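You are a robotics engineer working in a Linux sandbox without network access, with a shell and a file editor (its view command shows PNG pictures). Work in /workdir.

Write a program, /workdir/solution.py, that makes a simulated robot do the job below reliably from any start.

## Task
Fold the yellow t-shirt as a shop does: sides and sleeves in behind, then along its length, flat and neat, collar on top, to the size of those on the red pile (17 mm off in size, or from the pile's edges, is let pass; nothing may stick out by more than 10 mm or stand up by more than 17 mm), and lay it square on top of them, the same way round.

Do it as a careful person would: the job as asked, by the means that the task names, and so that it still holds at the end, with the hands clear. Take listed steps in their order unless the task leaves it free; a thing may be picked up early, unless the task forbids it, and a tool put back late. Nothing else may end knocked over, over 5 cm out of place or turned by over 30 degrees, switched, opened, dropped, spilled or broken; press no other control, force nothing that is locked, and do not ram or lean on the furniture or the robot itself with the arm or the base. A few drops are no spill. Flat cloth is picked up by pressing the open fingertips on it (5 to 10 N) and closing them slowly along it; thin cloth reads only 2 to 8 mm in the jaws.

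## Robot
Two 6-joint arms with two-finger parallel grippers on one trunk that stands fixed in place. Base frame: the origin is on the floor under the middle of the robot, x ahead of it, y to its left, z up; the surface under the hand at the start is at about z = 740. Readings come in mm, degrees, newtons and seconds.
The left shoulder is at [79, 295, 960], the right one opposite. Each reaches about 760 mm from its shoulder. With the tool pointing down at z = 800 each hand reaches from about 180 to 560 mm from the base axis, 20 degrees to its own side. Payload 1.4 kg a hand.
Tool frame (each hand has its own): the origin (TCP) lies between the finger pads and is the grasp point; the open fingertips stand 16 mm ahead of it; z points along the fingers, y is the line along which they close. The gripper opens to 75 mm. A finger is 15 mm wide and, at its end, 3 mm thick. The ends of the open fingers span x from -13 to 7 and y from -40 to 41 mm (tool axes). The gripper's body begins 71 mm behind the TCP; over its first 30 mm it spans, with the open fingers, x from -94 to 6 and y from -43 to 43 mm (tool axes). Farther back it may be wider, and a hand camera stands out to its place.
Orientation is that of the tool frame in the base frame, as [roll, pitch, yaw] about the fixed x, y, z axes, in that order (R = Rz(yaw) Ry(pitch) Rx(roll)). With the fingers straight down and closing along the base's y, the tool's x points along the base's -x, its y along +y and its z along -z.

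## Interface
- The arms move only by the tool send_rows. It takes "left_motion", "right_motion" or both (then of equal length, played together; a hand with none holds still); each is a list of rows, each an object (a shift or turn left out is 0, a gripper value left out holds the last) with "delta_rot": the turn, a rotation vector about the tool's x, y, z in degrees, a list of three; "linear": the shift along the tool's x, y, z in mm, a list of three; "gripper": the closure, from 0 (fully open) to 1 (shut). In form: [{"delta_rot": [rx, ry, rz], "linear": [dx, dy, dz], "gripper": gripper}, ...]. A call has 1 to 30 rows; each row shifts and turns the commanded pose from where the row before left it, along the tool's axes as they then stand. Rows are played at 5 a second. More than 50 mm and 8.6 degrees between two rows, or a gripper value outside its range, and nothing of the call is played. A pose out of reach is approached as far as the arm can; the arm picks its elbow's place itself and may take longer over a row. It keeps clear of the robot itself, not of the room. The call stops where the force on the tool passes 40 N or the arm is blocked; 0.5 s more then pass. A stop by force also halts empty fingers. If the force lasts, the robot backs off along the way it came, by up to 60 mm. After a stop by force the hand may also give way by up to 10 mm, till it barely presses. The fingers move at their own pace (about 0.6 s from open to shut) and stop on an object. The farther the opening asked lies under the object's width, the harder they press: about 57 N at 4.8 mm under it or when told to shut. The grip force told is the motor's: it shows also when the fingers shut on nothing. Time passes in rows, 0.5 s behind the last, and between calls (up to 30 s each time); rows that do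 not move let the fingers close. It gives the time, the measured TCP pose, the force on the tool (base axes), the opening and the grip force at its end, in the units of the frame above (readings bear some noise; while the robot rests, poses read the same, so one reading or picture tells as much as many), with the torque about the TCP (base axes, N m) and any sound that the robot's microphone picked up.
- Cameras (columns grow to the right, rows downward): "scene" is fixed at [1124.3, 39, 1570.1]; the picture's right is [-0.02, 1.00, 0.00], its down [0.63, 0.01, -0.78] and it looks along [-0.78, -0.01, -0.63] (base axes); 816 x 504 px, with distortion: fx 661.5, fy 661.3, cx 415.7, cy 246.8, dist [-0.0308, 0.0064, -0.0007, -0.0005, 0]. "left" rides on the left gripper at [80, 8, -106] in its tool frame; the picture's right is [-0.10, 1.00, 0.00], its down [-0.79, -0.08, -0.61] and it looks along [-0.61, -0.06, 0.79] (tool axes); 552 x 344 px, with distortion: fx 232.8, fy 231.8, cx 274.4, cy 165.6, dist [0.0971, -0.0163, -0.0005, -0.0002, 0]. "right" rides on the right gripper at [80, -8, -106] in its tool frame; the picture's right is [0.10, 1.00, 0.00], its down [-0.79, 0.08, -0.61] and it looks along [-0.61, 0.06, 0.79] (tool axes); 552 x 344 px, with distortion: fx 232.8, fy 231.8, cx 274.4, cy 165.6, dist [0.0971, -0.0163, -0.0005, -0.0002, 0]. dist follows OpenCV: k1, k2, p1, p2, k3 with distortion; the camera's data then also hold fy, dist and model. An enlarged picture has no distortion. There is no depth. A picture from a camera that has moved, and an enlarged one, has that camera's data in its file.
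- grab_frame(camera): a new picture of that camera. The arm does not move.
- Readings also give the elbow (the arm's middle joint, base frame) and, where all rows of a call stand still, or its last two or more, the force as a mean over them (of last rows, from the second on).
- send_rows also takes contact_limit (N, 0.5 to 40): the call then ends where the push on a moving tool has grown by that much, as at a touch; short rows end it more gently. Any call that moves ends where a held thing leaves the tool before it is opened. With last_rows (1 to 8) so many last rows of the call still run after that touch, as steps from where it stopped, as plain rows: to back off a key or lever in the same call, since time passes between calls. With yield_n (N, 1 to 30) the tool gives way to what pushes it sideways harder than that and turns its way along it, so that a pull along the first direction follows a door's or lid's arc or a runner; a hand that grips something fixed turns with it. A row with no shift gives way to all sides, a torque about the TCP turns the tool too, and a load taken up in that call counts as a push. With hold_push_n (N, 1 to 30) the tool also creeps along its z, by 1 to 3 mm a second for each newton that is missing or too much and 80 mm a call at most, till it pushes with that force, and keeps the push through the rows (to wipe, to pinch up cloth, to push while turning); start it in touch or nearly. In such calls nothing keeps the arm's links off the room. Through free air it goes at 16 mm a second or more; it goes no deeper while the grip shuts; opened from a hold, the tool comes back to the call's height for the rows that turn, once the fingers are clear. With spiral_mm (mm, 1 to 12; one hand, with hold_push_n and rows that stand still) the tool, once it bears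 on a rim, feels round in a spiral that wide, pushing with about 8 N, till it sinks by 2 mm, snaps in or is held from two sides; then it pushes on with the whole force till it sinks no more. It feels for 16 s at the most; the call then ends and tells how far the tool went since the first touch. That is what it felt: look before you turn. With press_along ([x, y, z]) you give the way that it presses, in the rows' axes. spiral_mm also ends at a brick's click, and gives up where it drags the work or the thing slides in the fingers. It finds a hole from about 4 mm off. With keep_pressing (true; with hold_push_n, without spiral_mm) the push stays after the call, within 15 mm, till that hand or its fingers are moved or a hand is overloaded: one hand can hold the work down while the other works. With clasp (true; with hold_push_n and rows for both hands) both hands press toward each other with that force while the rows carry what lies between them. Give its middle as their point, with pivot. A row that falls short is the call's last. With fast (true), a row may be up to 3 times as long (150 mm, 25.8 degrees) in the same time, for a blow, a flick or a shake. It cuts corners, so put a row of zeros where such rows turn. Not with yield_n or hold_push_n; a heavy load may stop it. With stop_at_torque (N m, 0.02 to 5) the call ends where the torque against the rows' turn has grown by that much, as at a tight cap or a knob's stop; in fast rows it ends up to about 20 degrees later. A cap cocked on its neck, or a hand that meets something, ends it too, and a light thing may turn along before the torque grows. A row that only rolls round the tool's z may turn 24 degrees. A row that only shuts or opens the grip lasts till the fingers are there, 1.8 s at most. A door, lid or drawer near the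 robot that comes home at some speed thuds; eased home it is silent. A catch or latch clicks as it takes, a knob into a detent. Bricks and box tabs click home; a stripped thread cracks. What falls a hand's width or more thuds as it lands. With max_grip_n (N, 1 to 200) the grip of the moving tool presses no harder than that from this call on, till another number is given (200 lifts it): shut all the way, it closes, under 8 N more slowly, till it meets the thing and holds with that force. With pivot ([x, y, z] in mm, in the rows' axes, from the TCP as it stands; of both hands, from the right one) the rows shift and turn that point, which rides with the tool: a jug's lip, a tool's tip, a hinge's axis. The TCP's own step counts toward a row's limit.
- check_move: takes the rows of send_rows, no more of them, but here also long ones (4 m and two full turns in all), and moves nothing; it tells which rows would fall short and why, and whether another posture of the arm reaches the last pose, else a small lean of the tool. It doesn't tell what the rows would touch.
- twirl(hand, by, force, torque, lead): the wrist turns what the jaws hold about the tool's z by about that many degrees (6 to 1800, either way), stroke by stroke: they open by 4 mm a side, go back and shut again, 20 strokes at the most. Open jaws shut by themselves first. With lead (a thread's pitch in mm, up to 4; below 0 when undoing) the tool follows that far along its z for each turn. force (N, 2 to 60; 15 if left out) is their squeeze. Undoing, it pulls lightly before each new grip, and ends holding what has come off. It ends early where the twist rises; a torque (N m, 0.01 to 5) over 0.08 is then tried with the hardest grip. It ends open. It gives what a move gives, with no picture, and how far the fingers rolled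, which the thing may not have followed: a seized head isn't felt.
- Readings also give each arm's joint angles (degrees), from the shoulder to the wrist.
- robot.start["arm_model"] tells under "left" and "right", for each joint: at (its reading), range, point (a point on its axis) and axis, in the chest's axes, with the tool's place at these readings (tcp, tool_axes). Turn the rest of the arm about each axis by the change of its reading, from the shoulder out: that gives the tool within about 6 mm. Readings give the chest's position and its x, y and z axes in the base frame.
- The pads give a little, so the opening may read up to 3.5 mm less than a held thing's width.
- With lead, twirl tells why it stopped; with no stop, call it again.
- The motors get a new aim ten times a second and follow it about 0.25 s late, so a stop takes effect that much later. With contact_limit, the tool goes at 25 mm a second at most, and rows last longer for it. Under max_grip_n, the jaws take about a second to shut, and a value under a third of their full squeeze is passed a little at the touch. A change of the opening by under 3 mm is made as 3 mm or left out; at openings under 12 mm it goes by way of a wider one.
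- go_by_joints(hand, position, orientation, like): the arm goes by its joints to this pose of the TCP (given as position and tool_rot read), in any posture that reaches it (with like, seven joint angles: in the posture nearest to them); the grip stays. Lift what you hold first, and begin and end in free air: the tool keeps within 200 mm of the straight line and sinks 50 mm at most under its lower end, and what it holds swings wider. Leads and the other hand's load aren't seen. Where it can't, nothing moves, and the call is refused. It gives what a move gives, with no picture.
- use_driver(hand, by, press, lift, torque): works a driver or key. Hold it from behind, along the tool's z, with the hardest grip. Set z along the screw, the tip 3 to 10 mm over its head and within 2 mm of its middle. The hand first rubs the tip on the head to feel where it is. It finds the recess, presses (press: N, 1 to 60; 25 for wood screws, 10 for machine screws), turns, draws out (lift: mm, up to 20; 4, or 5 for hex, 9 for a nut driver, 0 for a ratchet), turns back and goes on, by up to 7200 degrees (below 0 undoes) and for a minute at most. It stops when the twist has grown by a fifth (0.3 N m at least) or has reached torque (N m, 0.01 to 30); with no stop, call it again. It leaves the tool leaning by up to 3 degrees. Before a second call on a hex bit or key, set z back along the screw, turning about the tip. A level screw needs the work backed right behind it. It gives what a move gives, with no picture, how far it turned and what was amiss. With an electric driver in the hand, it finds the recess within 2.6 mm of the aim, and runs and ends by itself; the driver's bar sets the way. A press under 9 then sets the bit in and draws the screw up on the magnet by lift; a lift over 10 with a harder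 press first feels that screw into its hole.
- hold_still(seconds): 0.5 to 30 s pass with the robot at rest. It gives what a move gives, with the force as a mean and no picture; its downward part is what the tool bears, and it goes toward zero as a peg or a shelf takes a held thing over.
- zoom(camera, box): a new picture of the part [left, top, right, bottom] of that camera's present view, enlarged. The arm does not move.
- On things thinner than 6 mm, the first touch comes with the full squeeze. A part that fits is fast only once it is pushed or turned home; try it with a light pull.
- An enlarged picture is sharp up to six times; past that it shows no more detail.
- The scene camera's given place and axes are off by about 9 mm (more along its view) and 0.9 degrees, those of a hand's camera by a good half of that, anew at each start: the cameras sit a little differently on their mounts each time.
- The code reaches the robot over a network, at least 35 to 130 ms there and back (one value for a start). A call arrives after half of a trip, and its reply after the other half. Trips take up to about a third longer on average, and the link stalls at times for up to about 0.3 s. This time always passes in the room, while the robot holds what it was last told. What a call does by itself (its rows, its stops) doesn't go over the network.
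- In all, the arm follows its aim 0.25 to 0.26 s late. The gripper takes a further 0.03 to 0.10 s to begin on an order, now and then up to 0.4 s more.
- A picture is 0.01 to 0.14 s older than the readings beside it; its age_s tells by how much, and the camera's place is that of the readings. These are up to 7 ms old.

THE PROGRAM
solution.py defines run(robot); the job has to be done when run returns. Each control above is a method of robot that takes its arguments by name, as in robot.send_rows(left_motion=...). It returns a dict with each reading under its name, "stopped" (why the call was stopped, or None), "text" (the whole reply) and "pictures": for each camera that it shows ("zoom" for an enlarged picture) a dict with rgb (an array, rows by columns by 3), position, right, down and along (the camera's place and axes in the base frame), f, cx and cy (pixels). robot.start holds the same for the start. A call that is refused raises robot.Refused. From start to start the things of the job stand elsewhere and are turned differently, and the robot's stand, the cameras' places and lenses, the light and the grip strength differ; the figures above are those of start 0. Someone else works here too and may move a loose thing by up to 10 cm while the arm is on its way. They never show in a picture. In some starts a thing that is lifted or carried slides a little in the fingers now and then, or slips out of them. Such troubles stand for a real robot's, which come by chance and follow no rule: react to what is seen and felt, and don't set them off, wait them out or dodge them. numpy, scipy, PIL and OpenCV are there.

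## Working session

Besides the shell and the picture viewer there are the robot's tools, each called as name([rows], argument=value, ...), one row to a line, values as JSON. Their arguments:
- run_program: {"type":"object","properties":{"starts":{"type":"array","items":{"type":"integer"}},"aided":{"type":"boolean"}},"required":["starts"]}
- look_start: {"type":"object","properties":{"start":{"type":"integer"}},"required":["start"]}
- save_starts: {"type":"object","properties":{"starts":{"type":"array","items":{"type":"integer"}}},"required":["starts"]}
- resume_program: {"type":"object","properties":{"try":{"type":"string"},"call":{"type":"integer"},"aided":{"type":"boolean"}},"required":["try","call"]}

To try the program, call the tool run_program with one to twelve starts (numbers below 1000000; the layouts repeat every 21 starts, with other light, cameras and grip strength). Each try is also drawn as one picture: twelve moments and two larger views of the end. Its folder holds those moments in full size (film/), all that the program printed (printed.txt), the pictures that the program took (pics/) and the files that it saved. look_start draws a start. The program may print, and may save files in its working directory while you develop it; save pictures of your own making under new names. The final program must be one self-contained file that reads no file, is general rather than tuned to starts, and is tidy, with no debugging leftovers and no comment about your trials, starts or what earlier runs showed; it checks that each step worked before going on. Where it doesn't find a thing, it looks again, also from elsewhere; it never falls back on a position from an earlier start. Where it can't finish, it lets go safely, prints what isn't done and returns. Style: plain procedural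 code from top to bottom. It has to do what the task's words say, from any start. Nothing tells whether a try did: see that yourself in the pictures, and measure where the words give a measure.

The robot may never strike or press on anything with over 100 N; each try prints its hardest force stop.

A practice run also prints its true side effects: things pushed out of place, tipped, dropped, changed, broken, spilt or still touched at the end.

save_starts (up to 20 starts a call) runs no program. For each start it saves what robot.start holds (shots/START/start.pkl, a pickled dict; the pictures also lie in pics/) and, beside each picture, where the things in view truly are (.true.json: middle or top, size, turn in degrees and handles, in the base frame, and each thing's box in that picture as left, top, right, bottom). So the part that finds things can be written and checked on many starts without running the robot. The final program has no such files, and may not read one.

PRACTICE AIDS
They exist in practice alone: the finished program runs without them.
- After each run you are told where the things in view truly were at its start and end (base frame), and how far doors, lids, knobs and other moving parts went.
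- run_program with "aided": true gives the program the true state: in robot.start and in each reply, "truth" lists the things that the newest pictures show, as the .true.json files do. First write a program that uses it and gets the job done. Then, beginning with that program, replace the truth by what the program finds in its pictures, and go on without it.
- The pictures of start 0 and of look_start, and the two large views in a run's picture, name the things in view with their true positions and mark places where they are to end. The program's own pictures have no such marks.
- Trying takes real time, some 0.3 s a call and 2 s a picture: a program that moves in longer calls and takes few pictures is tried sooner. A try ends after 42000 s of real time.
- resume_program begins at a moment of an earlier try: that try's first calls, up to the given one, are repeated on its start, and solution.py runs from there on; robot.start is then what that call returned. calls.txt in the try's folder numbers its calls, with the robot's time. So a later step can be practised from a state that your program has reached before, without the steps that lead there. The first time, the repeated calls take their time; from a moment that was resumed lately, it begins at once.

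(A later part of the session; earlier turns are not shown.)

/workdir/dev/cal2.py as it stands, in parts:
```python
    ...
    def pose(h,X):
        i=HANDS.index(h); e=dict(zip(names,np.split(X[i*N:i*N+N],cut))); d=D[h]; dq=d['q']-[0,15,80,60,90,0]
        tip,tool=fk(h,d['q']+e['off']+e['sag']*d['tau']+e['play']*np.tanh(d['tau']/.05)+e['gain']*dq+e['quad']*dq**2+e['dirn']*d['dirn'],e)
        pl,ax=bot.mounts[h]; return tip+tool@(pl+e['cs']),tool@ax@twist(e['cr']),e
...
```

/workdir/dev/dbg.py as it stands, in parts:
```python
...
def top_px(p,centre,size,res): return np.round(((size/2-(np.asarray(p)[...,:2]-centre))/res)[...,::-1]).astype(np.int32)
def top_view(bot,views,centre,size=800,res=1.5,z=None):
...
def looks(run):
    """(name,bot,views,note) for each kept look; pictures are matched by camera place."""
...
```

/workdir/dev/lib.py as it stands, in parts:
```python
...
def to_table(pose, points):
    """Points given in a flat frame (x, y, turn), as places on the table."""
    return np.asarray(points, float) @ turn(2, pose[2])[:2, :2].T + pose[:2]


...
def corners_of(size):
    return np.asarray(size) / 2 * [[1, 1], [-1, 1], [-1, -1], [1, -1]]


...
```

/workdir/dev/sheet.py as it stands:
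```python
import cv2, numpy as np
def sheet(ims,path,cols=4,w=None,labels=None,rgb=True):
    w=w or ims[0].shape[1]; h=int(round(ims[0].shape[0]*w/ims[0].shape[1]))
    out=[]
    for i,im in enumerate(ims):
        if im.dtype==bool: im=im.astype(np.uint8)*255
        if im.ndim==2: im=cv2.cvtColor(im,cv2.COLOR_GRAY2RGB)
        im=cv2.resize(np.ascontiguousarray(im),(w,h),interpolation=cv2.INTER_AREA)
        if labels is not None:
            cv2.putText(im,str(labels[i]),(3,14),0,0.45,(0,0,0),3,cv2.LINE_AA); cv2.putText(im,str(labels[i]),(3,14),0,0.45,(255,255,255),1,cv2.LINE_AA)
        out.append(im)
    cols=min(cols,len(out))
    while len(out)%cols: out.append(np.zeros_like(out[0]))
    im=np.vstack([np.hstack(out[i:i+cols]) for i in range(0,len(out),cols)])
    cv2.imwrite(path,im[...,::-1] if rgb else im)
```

```bash
cd /workdir/dev; cat parts/p3_hands.py
```

```text
# ---------------------------------------------------------------- where the hands can work

UNFIT = 100.0                                            # the strain of a posture that can't be taken
EASY = 6.5                                               # the most strain for a move that has to be exact


def off_box(points, low, high):
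    """Distance from points to a box, below 0 inside."""
    outside = np.maximum(low - points, points - high)
    return length(np.maximum(outside, 0)) + np.minimum(outside.max(-1), 0)


def off_pile(bot, points):
    return off_box(from_table(bot.pile.pose, points), -bot.pile.size / 2, bot.pile.size / 2)


def off_platform(points):
    return off_box(points, PLATFORM[0, :2], PLATFORM[1, :2])


def lying_room(bot, points):
    """How far points lie inside the part of the table that is free and can be seen."""
    return np.minimum(np.minimum(table_room(bot, points) + 10, off_pile(bot, points) - 10), off_platform(points) + 20)


def pinching_room(bot, hand, points, jaws=None):
    """How far points lie inside the part of the table where a hand can pinch, with its jaws near a bearing if one is given."""
    way = points - bot.arms[hand].root[:2]
    reach = 662 if jaws is None else 545 + 1.3 * np.minimum(np.abs(wrap(bearing(way) - jaws, 180)) + 25, 90)
    return np.min([reach - length(way), off_platform(points) - 40, table_room(bot, points) - 20, off_pile(bot, points) - 35], 0)


def laying_room(bot, hand, points):
    """How far points lie inside the part of the table where a hand can put cloth down."""
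    radius = length(points - bot.arms[hand].root[:2])
    return np.min([720 - radius, off_platform(points) - 40, off_pile(bot, points) - 35], 0)


def lifting_room(bot, hand, tips):
    return np.minimum(765 - length(tips - bot.arms[hand].root), length(tips[..., :2] - bot.arms[hand].root[:2]) - 190)


def pair_room(bot, places):
    """Roughly the room between the arms with their hands at these places, by hand; below 0 where they meet or cross."""
    rooms = []
    for hand in HANDS:
        root = bot.arms[hand].root[:2]
        way, other = places[hand] - root, places[OTHER[hand]] - root
        along = np.clip((other * way).sum(-1) / length(way) ** 2, 0, 1)[..., None]
        behind = SIDE[hand] * wrap(bearing(other) - bearing(way)) > 0
        rooms.append(np.where(behind, -1, 1) * length(other - along * way))
    return np.where(np.maximum(*rooms) > 0, np.abs(rooms).min(0), -50) - 115


def ease(*rooms):
    """One figure for several margins, each given for a few points: the less, the easier."""
    return sum((np.exp(-np.maximum(room, 0) / 25) + np.maximum(-room, 0) / 4).sum(tuple(range(1, room.ndim))) for room in rooms)


def pinching_cost(bot, hands, poses, grips, jaws):
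    """How hard it is for two hands to pinch at once; the grips and the bearing of the jaws are given in the frame of each pose."""
    places = dict(zip(hands, np.moveaxis(placed(poses, grips), 1, 0)))
    return ease(pair_room(bot, places),
                *(pinching_room(bot, hand, places[hand], None if jaws is None else poses[:, 2] + jaws) for hand in hands))


def all_poses(bot):
    """Places on the table near the arms, each with every bearing, that of the pile among them."""
    poses = np.mgrid[0:860:20, -840:841:20, 0:360:7.5].reshape(3, -1).T + [0, 0, bot.pile.pose[2] % 7.5]
    return poses[(table_room(bot, poses[:, :2]) > 0) & (np.max([laying_room(bot, hand, poses[:, :2]) for hand in HANDS], 0) > -20)]


def best_few(poses, cost, count):
    """Indices of the cheapest poses that differ clearly from each other."""
    chosen = []
    for i in np.argsort(cost)[:100 * count]:
        if (length(poses[chosen, :2] - poses[i, :2]) + 3 * np.abs(wrap(poses[chosen, 2] - poses[i, 2])) > 45).all():
            chosen.append(i)
    return chosen[:count]


# ---------------------------------------------------------------- postures for a move

THINNEST = 0.8                                           # the least opening at which the jaws hold cloth
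PINCH_LEANS = np.array([-35.0, -25, -15, 0, 10, 20, 28, 35, 40, 44])
# Ways to hold a hand that carries cloth: its lean away from the shoulder, its lean sideways and its roll.
STANCES = np.array(list(itertools.product(range(-30, 121, 15), range(-60, 61, 20), range(-120, 121, 15))), float)


def crowding(gap):
    return 3 * np.exp(-np.maximum(gap, 0) / 15) + (gap < 7) * (UNFIT - gap / 3)


def strain(bot, hand, q, others=None):
    """How ill postures suit an arm, by the room left to its joints and around its links."""
    arm = bot.arms[hand]
    balls = arm_balls(arm, q)
    gap = room_around(balls, np.where(off_pile(bot, balls[..., :2]) < BALL_RADII, bot.pile.top, bot.table_z))
    if others is not None:
        gap = np.minimum(gap, room_between(balls, others) - 16)
    room = joint_room(arm, q)
    return 3 * np.exp(-np.maximum(room, 0) / 7) + (room < 2) * (UNFIT - room) + crowding(gap)


def touching_postures(bot, hand, places, jaws, leans, tilt=(0, 0, 0)):
    """Postures with both fingertips on a level at these places, the jaws along these bearings; or tilted from there by a rotation vector."""
    tips = places + 7 * np.abs(np.sin(np.radians(leans)))[..., None] * [0, 0, 1]
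    q = joints_for(bot.arms[hand], tips, twist(tilt) @ pointing_down(jaws + 90, leans))
    return q, 0.5 * (leans / 40) ** 2 + 0.3 * (q[..., 5] / 90) ** 2


def stance_tools(arm, tips, stances):
    lean, sideways, roll = np.moveaxis(stances, -1, 0)
    return turn(2, bearing(tips - arm.root)) @ (turn(1, 180 - lean) @ turn(0, sideways) @ turn(2, roll))


def turn_about_vertical(tools, first):
    m = tools @ first.T
    return np.degrees(np.arctan2(m[..., 1, 0] - m[..., 0, 1], m[..., 0, 0] + m[..., 1, 1]))


def plan_hand(bot, hand, tips, jaws, turns, slack, dip, others):
    """Postures that pinch at the first of these places of the tip and go through the rest, and how far they miss what is wanted.

    The jaws should close along the bearing `jaws`, and then turn by `turns`. The two figures in `slack` tell
    by how many degrees each may be missed. At the pinch the jaws dip toward that bearing by `dip` degrees.
    Near the table the fingers should point down.
    """
    arm = bot.arms[hand]
    heights = tips[:, 2] - tips[[0, -1], 2].max()
    slacks = slack[1] * (1 + np.maximum(heights, 0) / 150)
    miss, leans = (x.ravel() for x in np.meshgrid(np.arange(0, 360, 10.0), PINCH_LEANS))
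    q, cost = touching_postures(bot, hand, tips[0], jaws + miss, leans, np.r_[dip * heading(jaws + 90), 0])
    rolls = q[:, 5:] + SIDE[hand] * (turns - wrap(bearing(tips - arm.root) - bearing(tips[0] - arm.root)))
    misses = (wrap(miss, 180) / slack[0]) ** 2
    best = np.argmin(cost + misses + strain(bot, hand, q, None if others is None else others[0])
                     + (np.maximum(np.abs(rolls) - 100, 0) / slacks).max(1) ** 2)
    start, first = q[best], tip_pose(arm, q[best])[1]

    tips, others = tips[1:], None if others is None else others[1:]
    tools = stance_tools(arm, tips[:, None], STANCES)
    q = joints_for(arm, tips[:, None], tools)
    costs = (strain(bot, hand, q, None if others is None else others[:, None])
             + tools[..., 2, 2] * (0.4 + 2.5 * np.exp(-np.maximum(heights[1:, None], 0) / 60))
             + (wrap(turn_about_vertical(tools, first) - turns[1:, None]) / slacks[1:, None]) ** 2)
    kept = np.argsort(costs, 1)[:, :200]
    total, last, links = np.zeros(1), start[None], []
    for postures, cost, keep in zip(q, costs, kept):
        steps = total + (((postures[keep, None] - last) / 30) ** 2).sum(-1)
        links.append(steps.argmin(1))
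        total, last = steps.min(1) + cost[keep], postures[keep]
    chosen = [total.argmin()]
    for link in links[:0:-1]:
        chosen.insert(0, link[chosen[0]])
    stances = STANCES[kept[np.arange(len(tips)), chosen]]
    rough, smooth = (joints_for(arm, tips, stance_tools(arm, tips, s))
                     for s in (stances, ndimage.gaussian_filter1d(stances, 0.8, axis=0, mode="nearest")))
    path = np.vstack([start, np.where(strain(bot, hand, smooth, others)[:, None] < UNFIT - 3, smooth, rough)])
    twisted = wrap(turn_about_vertical(tip_pose(arm, path[-1])[1], first) - turns[-1])
    return path, misses[best] + 0.5 * (twisted / slack[1]) ** 2


def plan_move(bot, tracks, jaws, turns, slack, combs=None, dip=0.0):
    """A move for one or two hands: each pinches at the start of its track, carries along it, opens and combs on.

    `tracks`, `jaws` and `combs` are given by hand; see plan_hand for the rest.
    """
    tracks = {hand: np.vstack([track, track[-1] + np.outer([0.5, 1], combs[hand] if combs else np.zeros(3))])
              for hand, track in tracks.items()}
    count = len(next(iter(tracks.values())))
    turns = np.r_[turns, [turns[-1]] * 2]
    balls = {hand: None if hand in tracks else arm_balls(bot.arms[hand], np.tile(PARKED, (count, 1))) for hand in HANDS}
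    paths, misses = {}, {}
    for hand in list(tracks) * len(tracks):
        paths[hand], misses[hand] = plan_hand(bot, hand, tracks[hand], jaws[hand], turns, slack, dip, balls[OTHER[hand]])
        balls[hand] = arm_balls(bot.arms[hand], paths[hand])
    total = sum(misses[hand] + strain(bot, hand, paths[hand], balls[OTHER[hand]]).max() for hand in paths)
    return SimpleNamespace(paths=paths, strain=total, opening=36.0, force=7.0, thinnest=THINNEST, speeds=220.0,
                           follows=np.zeros((2, 2)), trim=None, neck=None, face_up=None)


def easiest(moves):
    return min(moves, key=lambda move: move.strain)


def plan_draw(bot, starts, ends, level, jaws, swing):
    """The move that pinches the cloth's edge at one or two places on a level and draws it a short way, turning by `swing`."""
    share, heights = np.array([0, 0, 0.3, 0.7, 1, 1]), np.array([0, 16, 24, 24, 18, 12])
    tracks = [at_height(start + share[:, None] * (end - start), level + heights) for start, end in zip(starts, ends)]
    move = easiest(plan_move(bot, dict(zip(hands, tracks)), dict.fromkeys(hands, jaws), swing * share, (20, 10)) for hands in (HANDS, HANDS[::-1]))
    move.follows, move.speeds = np.eye(2), 120.0
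    return move


def shifted(bot, hand, q, shift):
    tip, tool = tip_pose(bot.arms[hand], q)
    return joints_for(bot.arms[hand], tip + shift, tool)


def backed_off(bot, postures, heights):
    """For each hand's posture the postures that raise it by these heights, drawn back along its fingers as far as the arms need."""
    options, costs, balls = {}, {}, {}
    share = np.linspace(0, 1, 5)[:, None, None]
    for hand in HANDS:
        options[hand], costs[hand] = PARKED[None, None], np.zeros(1)
        if hand in postures:
            fingers = tip_pose(bot.arms[hand], postures[hand])[1][:, 2]
            ways = (1 - share) * [0, 0, 1] + share * fingers / min(fingers[2], -0.6)
            options[hand] = shifted(bot, hand, postures[hand], np.array(heights, float)[:, None] * ways)
            costs[hand] = strain(bot, hand, options[hand]).mean(1) + share.ravel()
        balls[hand] = arm_balls(bot.arms[hand], options[hand])
    total = costs["left"][:, None] + costs["right"] + crowding(room_between(balls["left"][:, None], balls["right"]) - 16).mean(-1)
    best = dict(zip(HANDS, np.unravel_index(total.argmin(), total.shape)))
    return {hand: list(options[hand][best[hand]]) for hand in postures}


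# ---------------------------------------------------------------- pinching and carrying

def holding(bot, hand, thinnest=THINNEST):
    return thinnest < bot.reply[hand + "_gripper_width"] < 25


def come_down(bot, paths, heights, opening):
    """Bring the hands above the starts of their paths; a hand with none goes out of the way.

    Gives the postures at these heights through which they go on down, or None if they didn't get there.
    """
    ways = backed_off(bot, {hand: path[0] for hand, path in paths.items()}, (120, *heights))
    for _ in range(2):
        arrived = travel(bot, {hand: ways[hand][0] if hand in ways else PARKED for hand in HANDS}, opening)
        regain_aim(bot)
        if arrived:
            return {hand: way[1:] for hand, way in ways.items()}


def pinch(bot, move):
    """Press the open fingertips on the cloth and close them slowly. Tells whether all hands hold cloth."""
    ways = come_down(bot, move.paths, (30, 4), move.opening)
    if not ways:
        return False
    for hand, path in move.paths.items():
        ways[hand] += [pushing(bot.arms[hand], path[0], [0, 0, -force]) for force in move.force + np.r_[-4, 0.15 * np.arange(-3, 4)]]
    return (play(bot, ways, [None] * 5 + [*between(move.opening, 13, 3), 0], np.r_[260, [130] * 9])
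            and all(holding(bot, hand, move.thinnest) for hand in ways))


def let_go(bot, combs):
    """Open the fingers, comb on through the postures given for each hand, and lift the hands off the cloth."""
    regain_aim(bot)
    paths = {hand: [shifted(bot, hand, joints_aimed(bot, hand), [0, 0, z]) for z in (0.5, 0)] + list(comb) for hand, comb in combs.items()}
    lifts = backed_off(bot, {hand: path[-1] for hand, path in paths.items()}, (25, 75, 140))
    slow = max(len(path) for path in paths.values()) + 1
    play(bot, {hand: paths[hand] + lifts[hand] for hand in paths}, [32], np.r_[[140] * slow, 300, 450])


def onto_marks(bot, marks):
    """The shifts that bring the hands to their marks."""
    return {hand: np.clip(mark - tip_now(bot, hand), -15, 15) for hand, mark in marks.items()}


def carry_out(bot, move):
    """Pinch, carry and let go. Tells whether the cloth stayed in the fingers all the way.

    Where a hand has pinched a little off its mark, its track ends off by the matrix `move.follows` times as much.
    Before the hands let go, `move.trim(bot, marks)`, if given, tells how they still have to shift.
    """
    dev_move(bot, move)  #DEV
    if not pinch(bot, move):
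        dev_note(bot, "missed", move)  #DEV
        let_go(bot, {hand: [] for hand in move.paths})
        return False
    dev_note(bot, "got", move)  #DEV
    paths = {}
    for hand, path in move.paths.items():
        off = (tip_now(bot, hand) - tip_pose(bot.arms[hand], path[0])[0])[:2]
        paths[hand] = shifted(bot, hand, path[1:], at_height(between(off, move.follows @ off, len(path) - 1), 0))
    marks = {hand: tip_pose(bot.arms[hand], path[-3])[0] for hand, path in paths.items()}
    done = (play(bot, {hand: path[:-2] for hand, path in paths.items()}, speed=move.speeds)
            and all(holding(bot, hand) for hand in paths))
    dev_note(bot, "laid" if done else "lost", move)  #DEV
    if not done and any(holding(bot, hand) for hand in paths):
        regain_aim(bot)
        reached = sum(length(tip_pose(bot.arms[hand], path[:-3])[0] - tip_now(bot, hand)) for hand, path in paths.items()).argmin()
        play(bot, {hand: path[reached + 1:-2] for hand, path in paths.items()})
    for _ in range(2 if done and move.trim else 0):
        shifts = move.trim(bot, marks)
        dev_say("   trim", shifts, {h: tip_now(bot, h) - m for h, m in marks.items()})  #DEV
        trimmed = {hand: shifted(bot, hand, path[-3:], shifts[hand]) for hand, path in paths.items()}
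        balls = [arm_balls(bot.arms[hand], trimmed.get(hand, PARKED)) for hand in HANDS]
        if max(length(shift) for shift in shifts.values()) < 6 or room_between(*balls).min() < 12:
            break
        paths = trimmed
        if not play(bot, {hand: path[:1] for hand, path in paths.items()}, speed=110):
            break
    dev_trimmed(bot, move, marks, done)  #DEV
    let_go(bot, {hand: path[-2:] if done else [] for hand, path in paths.items()})
    return done


# ---------------------------------------------------------------- sliding the shirt to where the arms can work

SLIDE_FORCE = 5.0


def sliding_postures(bot, hand, track, angles):
    """A few ways, each with its strain, to keep the open fingertips on cloth that moves along a track and turns by these angles."""
    leans = np.arange(-35, 51, 2.5)
    jaws = np.arange(0, 360, 15.0)[:, None, None] + angles[:, None]
    q, cost = touching_postures(bot, hand, at_height(track[:, None], bot.table_z + 4), jaws, leans)
    cost = cost + strain(bot, hand, q)
    pick = np.round(ndimage.gaussian_filter1d(cost.argmin(2).astype(float), 0.8, axis=1, mode="nearest")).astype(int)
    q, cost = np.take_along_axis(q, pick[..., None, None], 2)[:, :, 0], np.take_along_axis(cost, pick[..., None], 2)[..., 0]
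    cost = cost.max(1) + UNFIT * (np.abs(np.diff(q, axis=1)).max((1, 2)) > 60)
    return [(cost[i], q[i]) for i in np.argsort(cost)[:6]]


def buckling(cloth, area, points, left, right, ways):
    """The risk that cloth buckles when it is slid by pairs of these points, with its own points going these ways.

    Cloth that lies ahead of a fingertip is pushed, and an end that hangs beyond both of them is bent.
    """
    arms = cloth - points[:, None]
    pushed = np.maximum((arms * ways).sum(-1), 0) ** 2
    pushed = np.sqrt(np.where(length(arms)[left] < length(arms)[right], pushed[left], pushed[right]).mean(1))
    moments = (arms[..., 0] * ways[:, 1] - arms[..., 1] * ways[:, 0]) * 6 * np.ptp(cloth[:, 0]) ** 2 / area
    front, back = (np.abs((moments * (end * arms[..., 0] > 0)).mean(1)) for end in (1, -1))
    bent = np.where(points[left, 0] > points[right, 0], np.maximum(front[left], back[right]), np.maximum(back[left], front[right]))
    return 4 * ((pushed / 60) ** 6 + (bent / 600) ** 2) * min(area / 105000, 1) ** 4


def places_to_press(bot, shirt, poses):
    """Choices of hands and of points in the shirt's frame by which it can be drawn through these poses, each with a cost."""
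    cloth = from_table(poses[0], shirt.points[::223])
    if np.ptp(cloth, axis=0).max() < 300:
        middle = to_table(poses[-1], cloth.mean(0))
        return [((hand,), from_table(poses[-1], [middle + offset * unit(bot.arms[hand].root[:2] - middle)]), offset / 20)
                for offset in (0, 40) for hand in HANDS]
    points = np.mgrid[-450:450:22, -264:265:22].reshape(2, -1).T.astype(float)
    points = points[map_value(shirt.distance, to_table(poses[0], points)) < -46]
    tracks = np.moveaxis(placed(poses, points), 1, 0)
    left, right = (x.ravel() for x in np.indices((len(points),) * 2))
    cost = (180 / (length(points[left] - points[right]) + 1)) ** 4
    cost += 3 * (ease(pinching_room(bot, "left", tracks) - 15)[left] + ease(pinching_room(bot, "right", tracks) - 15)[right]
                 + ease(pair_room(bot, {"left": tracks[left], "right": tracks[right]}) - 15)) / len(poses)
    left, right, cost = (x[np.argsort(cost)[:1200]] for x in (left, right, cost))
    way = length(to_table(poses[-1], cloth) - to_table(poses[0], cloth)).mean()
    for before, after in (poses[:2], poses[-2:]):
        ways = unit(from_table(before, to_table(after, cloth)) - cloth)
        cost += buckling(cloth, len(shirt.points) * CELL ** 2, points, left, right, ways) * min(way / 120, 1) / 2
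    return [(HANDS, points[[left[i], right[i]]], cost[i]) for i in np.argsort(cost)[[0, 3, 9, 20]]]


def sketch_slide(bot, shirt, pose, goal, share):
    """The poses through which the shirt slides this share of the way to a goal, its middle going straight, and the places to press.

    It turns the way round that costs less; the cost comes first.
    """
    middle = from_table(pose, shirt.points.mean(0))
    first, swing = moved(pose, *middle), wrap(goal[2] - pose[2])
    sketches = [(np.inf, None, [])]
    for swing in [swing, swing - 360 * np.sign(swing)][:1 + (abs(swing) > 140)]:
        step = share * np.r_[to_table(goal, middle) - first[:2], swing]
        poses = moved(np.linspace(first, first + step, int(max(length(step[:2]) / 35, abs(step[2]) / 9, 2)) + 2), *-middle)
        rooms = lying_room(bot, placed(poses, from_table(pose, shirt.outline[::8]))).min(1)
        if rooms.min() > min(rooms[0], rooms[-1], 0) - 8:
            choices = places_to_press(bot, shirt, poses)
            sketches.append((choices[0][2], poses, choices))
    return min(sketches, key=lambda sketch: sketch[0])


def plan_slide(bot, poses, choices):
    """The move that presses on the shirt by the best of these choices and slides it through these poses."""
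    best = SimpleNamespace(cost=np.inf)
    for hands, points, extra in choices:
        tracks = np.moveaxis(placed(poses, points), 1, 0)
        for choice in itertools.product(*(sliding_postures(bot, hand, track, poses[:, 2]) for hand, track in zip(hands, tracks))):
            paths = {hand: q for hand, (_, q) in zip(hands, choice)}
            gap = room_between(*(arm_balls(bot.arms[hand], paths.get(hand, PARKED)) for hand in HANDS)).min()
            total = sum(cost for cost, _ in choice) + crowding(gap - 16)
            if total < 7 and total / 2 + extra < best.cost:
                best = SimpleNamespace(strain=total, cost=total / 2 + extra, paths=paths, goal=poses[-1])
        if best.cost < extra + 1.3:
            break
    return best


def slide(bot, move):
    dev_move(bot, move)  #DEV
    ways = come_down(bot, move.paths, (40, 12), FULL_OPENING)
    if not ways:
        return
    for hand, q in move.paths.items():
        ahead = unit(np.gradient(tip_pose(bot.arms[hand], q)[0] * [1, 1, 0], axis=0))
        ahead[0] = 0
        ways[hand] += [q[0], *pushing(bot.arms[hand], q, SLIDE_FORCE * (0.4 * ahead[:, None] - [0, 0, 1]))]
    play(bot, ways, speed=np.r_[260, 130, 130, 130, [200] * (len(q) - 1)])
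    dev_note(bot, "slid", move)  #DEV
    regain_aim(bot)
    play(bot, backed_off(bot, {hand: joints_now(bot, hand) for hand in ways}, (1, 30, 110)), speed=np.array([200, 200, 400]))


def make_way(bot, shirt, pose, cost_at, plan_at, present):
    """Slide the shirt toward a pose at which the next move is easy, and give the pose that it should then have.

    `cost_at` tells roughly how hard that move is at many poses, and `plan_at` plans it at one; `present` is its strain as things are.
    """
    middle = from_table(pose, shirt.points.mean(0))
    rim = cv2.approxPolyDP(cv2.convexHull(from_table(pose, shirt.outline).astype(np.float32)), 10, True)[:, 0]
    rim = np.vstack([rim, (rim + np.roll(rim, 1, 0)) / 2])
    middles = all_poses(bot)
    goals = moved(middles, *-middle)
    rooms = lying_room(bot, placed(goals, rim)).min(1)
    middles, goals, rooms = (x[rooms > -15] for x in (middles, goals, rooms))
    cost = (cost_at(goals) + ease(rooms) + length(middles[:, :2] - shirt.points.mean(0)) / 250
            + np.abs(wrap(goals[:, 2] - pose[2])) / 60
            + ease(np.max([715 - length(middles[:, :2] - bot.arms[hand].root[:2]) for hand in HANDS], 0)))
    chosen = best_few(middles, cost, 30)
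    goals, cost = goals[chosen], cost[chosen]
    chosen = np.argsort(cost + np.minimum([sketch_slide(bot, shirt, pose, goal, 1)[0] for goal in goals], 12))[:7]
    strains = np.array([plan_at(goal).strain for goal in goals[chosen]])
    fit = (strains < max(EASY - 2, strains.min() + 1)) & (strains < max(EASY - 2, present - 4))
    goals, cost = goals[chosen][fit], (cost[chosen] + strains / 4)[fit]
    for share in (1, 0.7, 0.45, 0.25):
        moves = [plan_slide(bot, *sketch_slide(bot, shirt, pose, goal, share)[1:]) for goal in goals]
        totals = cost + [move.cost for move in moves]
        if np.isfinite(totals).any():
            dev_say("make way", pose, "->", goals[totals.argmin()], "share", share, "totals", totals)  #DEV
            slide(bot, moves[totals.argmin()])
            return moves[totals.argmin()].goal
    return None
```

```bash
cd /workdir/dev; sed -n 70,100p dbg.py; cat show4.py | head -30
```

```text
    bot=SimpleNamespace(**k['bot'],robot=robot,reply=robot.start,views=[None]*50,aim_lost=set(HANDS),lookouts={h:lookouts(h) for h in HANDS})
    if 'left_position' not in bot.reply: bot.reply=robot.hold_still(seconds=0.5)
    robot.start=dict(robot.start,pictures=robot.grab_frame(camera='scene')['pictures'])
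    bot.aim={h:read_joints(bot.reply,h) for h in HANDS}; regain_aim(bot)
    return bot,k
def variant():
    import os
    for i in range(100):
        try: os.mkdir(f'/tmp/variant/{i}'); return i
        except FileExistsError: pass
def guarded(f):
    def run(robot):
        import traceback
        try: f(Rec(robot))
        except Exception: traceback.print_exc(file=sys.stdout)
        print('cpu',time.process_time(),time.strftime('%H:%M:%S')); print(' '*3000)
    return run
def close_up(bot,hand,tag=''):
    bot.robot.grab_frame(camera=hand)
def peek(bot,point,half=110,camera='scene',tag=''):
    """A zoomed picture round a point."""
    v=SimpleNamespace(camera=camera,nudge=np.zeros(3))
    if camera=='scene':
        if not hasattr(bot,'scene_pic'): bot.scene_pic=bot.robot.grab_frame(camera='scene')['pictures']['scene']
        v.told=told_pose(bot.scene_pic); lens=bot.scene_pic; W,H=816,504
    else:
        v.q=read_joints(bot.reply,camera); v.torques=weight_torques(AS_TOLD[camera],v.q); lens=bot.lenses[camera]; W,H=552,344
    C,A=camera_pose(bot,v); p=np.r_[point[:2],point[2] if len(point)>2 else bot.table_z+15]
    c=pixels_of(lens,(p-C)@A); r=lens['f']*half/length(p-C)*np.array([1,H/W]); c=np.clip(c,r,[W,H]-r)
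    try: bot.robot.zoom(camera=camera,box=np.clip(np.r_[c-r,c+r],0,[W,H,W,H]).astype(int).tolist()); bot.robot.note('peek',tag=tag)
    except Exception as e: print('peek',e)
"""show4.py run [starts] : the spreading phases"""
from dbg import *
import glob,os
from show import draw
from multiprocessing import Pool
opt=dict(a.split('=') for a in sys.argv[2:] if '=' in a); S=[a for a in sys.argv[2:] if '=' not in a]; N=int(opt.get('cols',12)); size=int(opt.get('size',660)); res=float(opt.get('res',4.))
runs=[f'{sys.argv[1]}_start{s}' for s in S] or sorted((os.path.basename(p) for p in glob.glob(f'/workdir/runs/{sys.argv[1]}_*')),key=lambda r:int(r.split('start')[1]))
def one(r):
    L=[l for l in looks(r) if l[0].split()[0] in('line','ends','shoulders','hem','tug','cuff','open','corner') and l[3]['marks']]
    row=[(draw(*l,size,res),f"{r.split('start')[1]} #{l[3]['n']} {l[0][:5]}") for l in L]
    return row+[(row[0][0]*0,'')]*(-len(row)%N)
with Pool(2) as p: R=sum(p.map(one,runs),[])
sheet([a for a,_ in R],'/workdir/view/a.png',N,labels=[b for _,b in R])
```

```bash
cd /workdir/dev; cat > show8.py <<'E'
"""show8.py run [starts] [all=1] : the pack after length fold, tow and at each verdict, from above, in the pile's frame"""
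from dbg import *
import glob,os
from multiprocessing import Pool
opt=dict(a.split('=') for a in sys.argv[2:] if '=' in a); S=[a for a in sys.argv[2:] if '=' not in a]; N=int(opt.get('cols',8)); res=float(opt.get('res',1.3))
runs=[f'{sys.argv[1]}_start{s}' for s in S] or sorted((os.path.basename(p) for p in glob.glob(f'/workdir/runs/{sys.argv[1]}_*')),key=lambda r:int(r.split('start')[1]))
def pic(l):
    name,bot,views,k=l; on=k['height']>40; o=k['outline']; c=bot.pile.pose[:2] if on else (o.max(0)+o.min(0))/2
    im=top_view(bot,[v for v in views if v.camera!='scene'],c,380,res,z=(bot.pile.top if on else bot.table_z)+18).copy()
    if on: cv2.polylines(im,[top_px(to_table(bot.pile.pose,corners_of(bot.pile.size)),c,380,res)],True,(255,0,0),1,cv2.LINE_AA)
    for p in k.get('marks',[]): cv2.drawMarker(im,tuple(top_px(np.array(p),c,380,res).tolist()),(0,0,0),cv2.MARKER_CROSS,7)
    n=im.shape[0]; M=cv2.getRotationMatrix2D((n/2,n/2),-float(bot.pile.pose[2]),1); im=cv2.warpAffine(im,M,(n,n)); m=int(40/res)
    return im[m:-m,m:-m]
def one(r):
    L=looks(r); out=[]
    for i,l in enumerate(L):
        on=l[3]['height']>40; last=on and (i+1==len(L) or L[i+1][3]['height']<40); first=on and L[i-1][3]['height']<40
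        if (last if 'all' not in opt else on or l[0]=='length') : out.append((pic(l),f"{r.split('start')[1]} #{l[3]['n']} {l[0][:6]}"))
    return out
with Pool(2) as p: R=sum(p.map(one,runs),[])
sheet([a for a,_ in R],'/workdir/view/a.png',N,labels=[b for _,b in R])
E
timeout 560 ./py show8.py 030 cols=6 res=1.0
```

```text
(no output)
```

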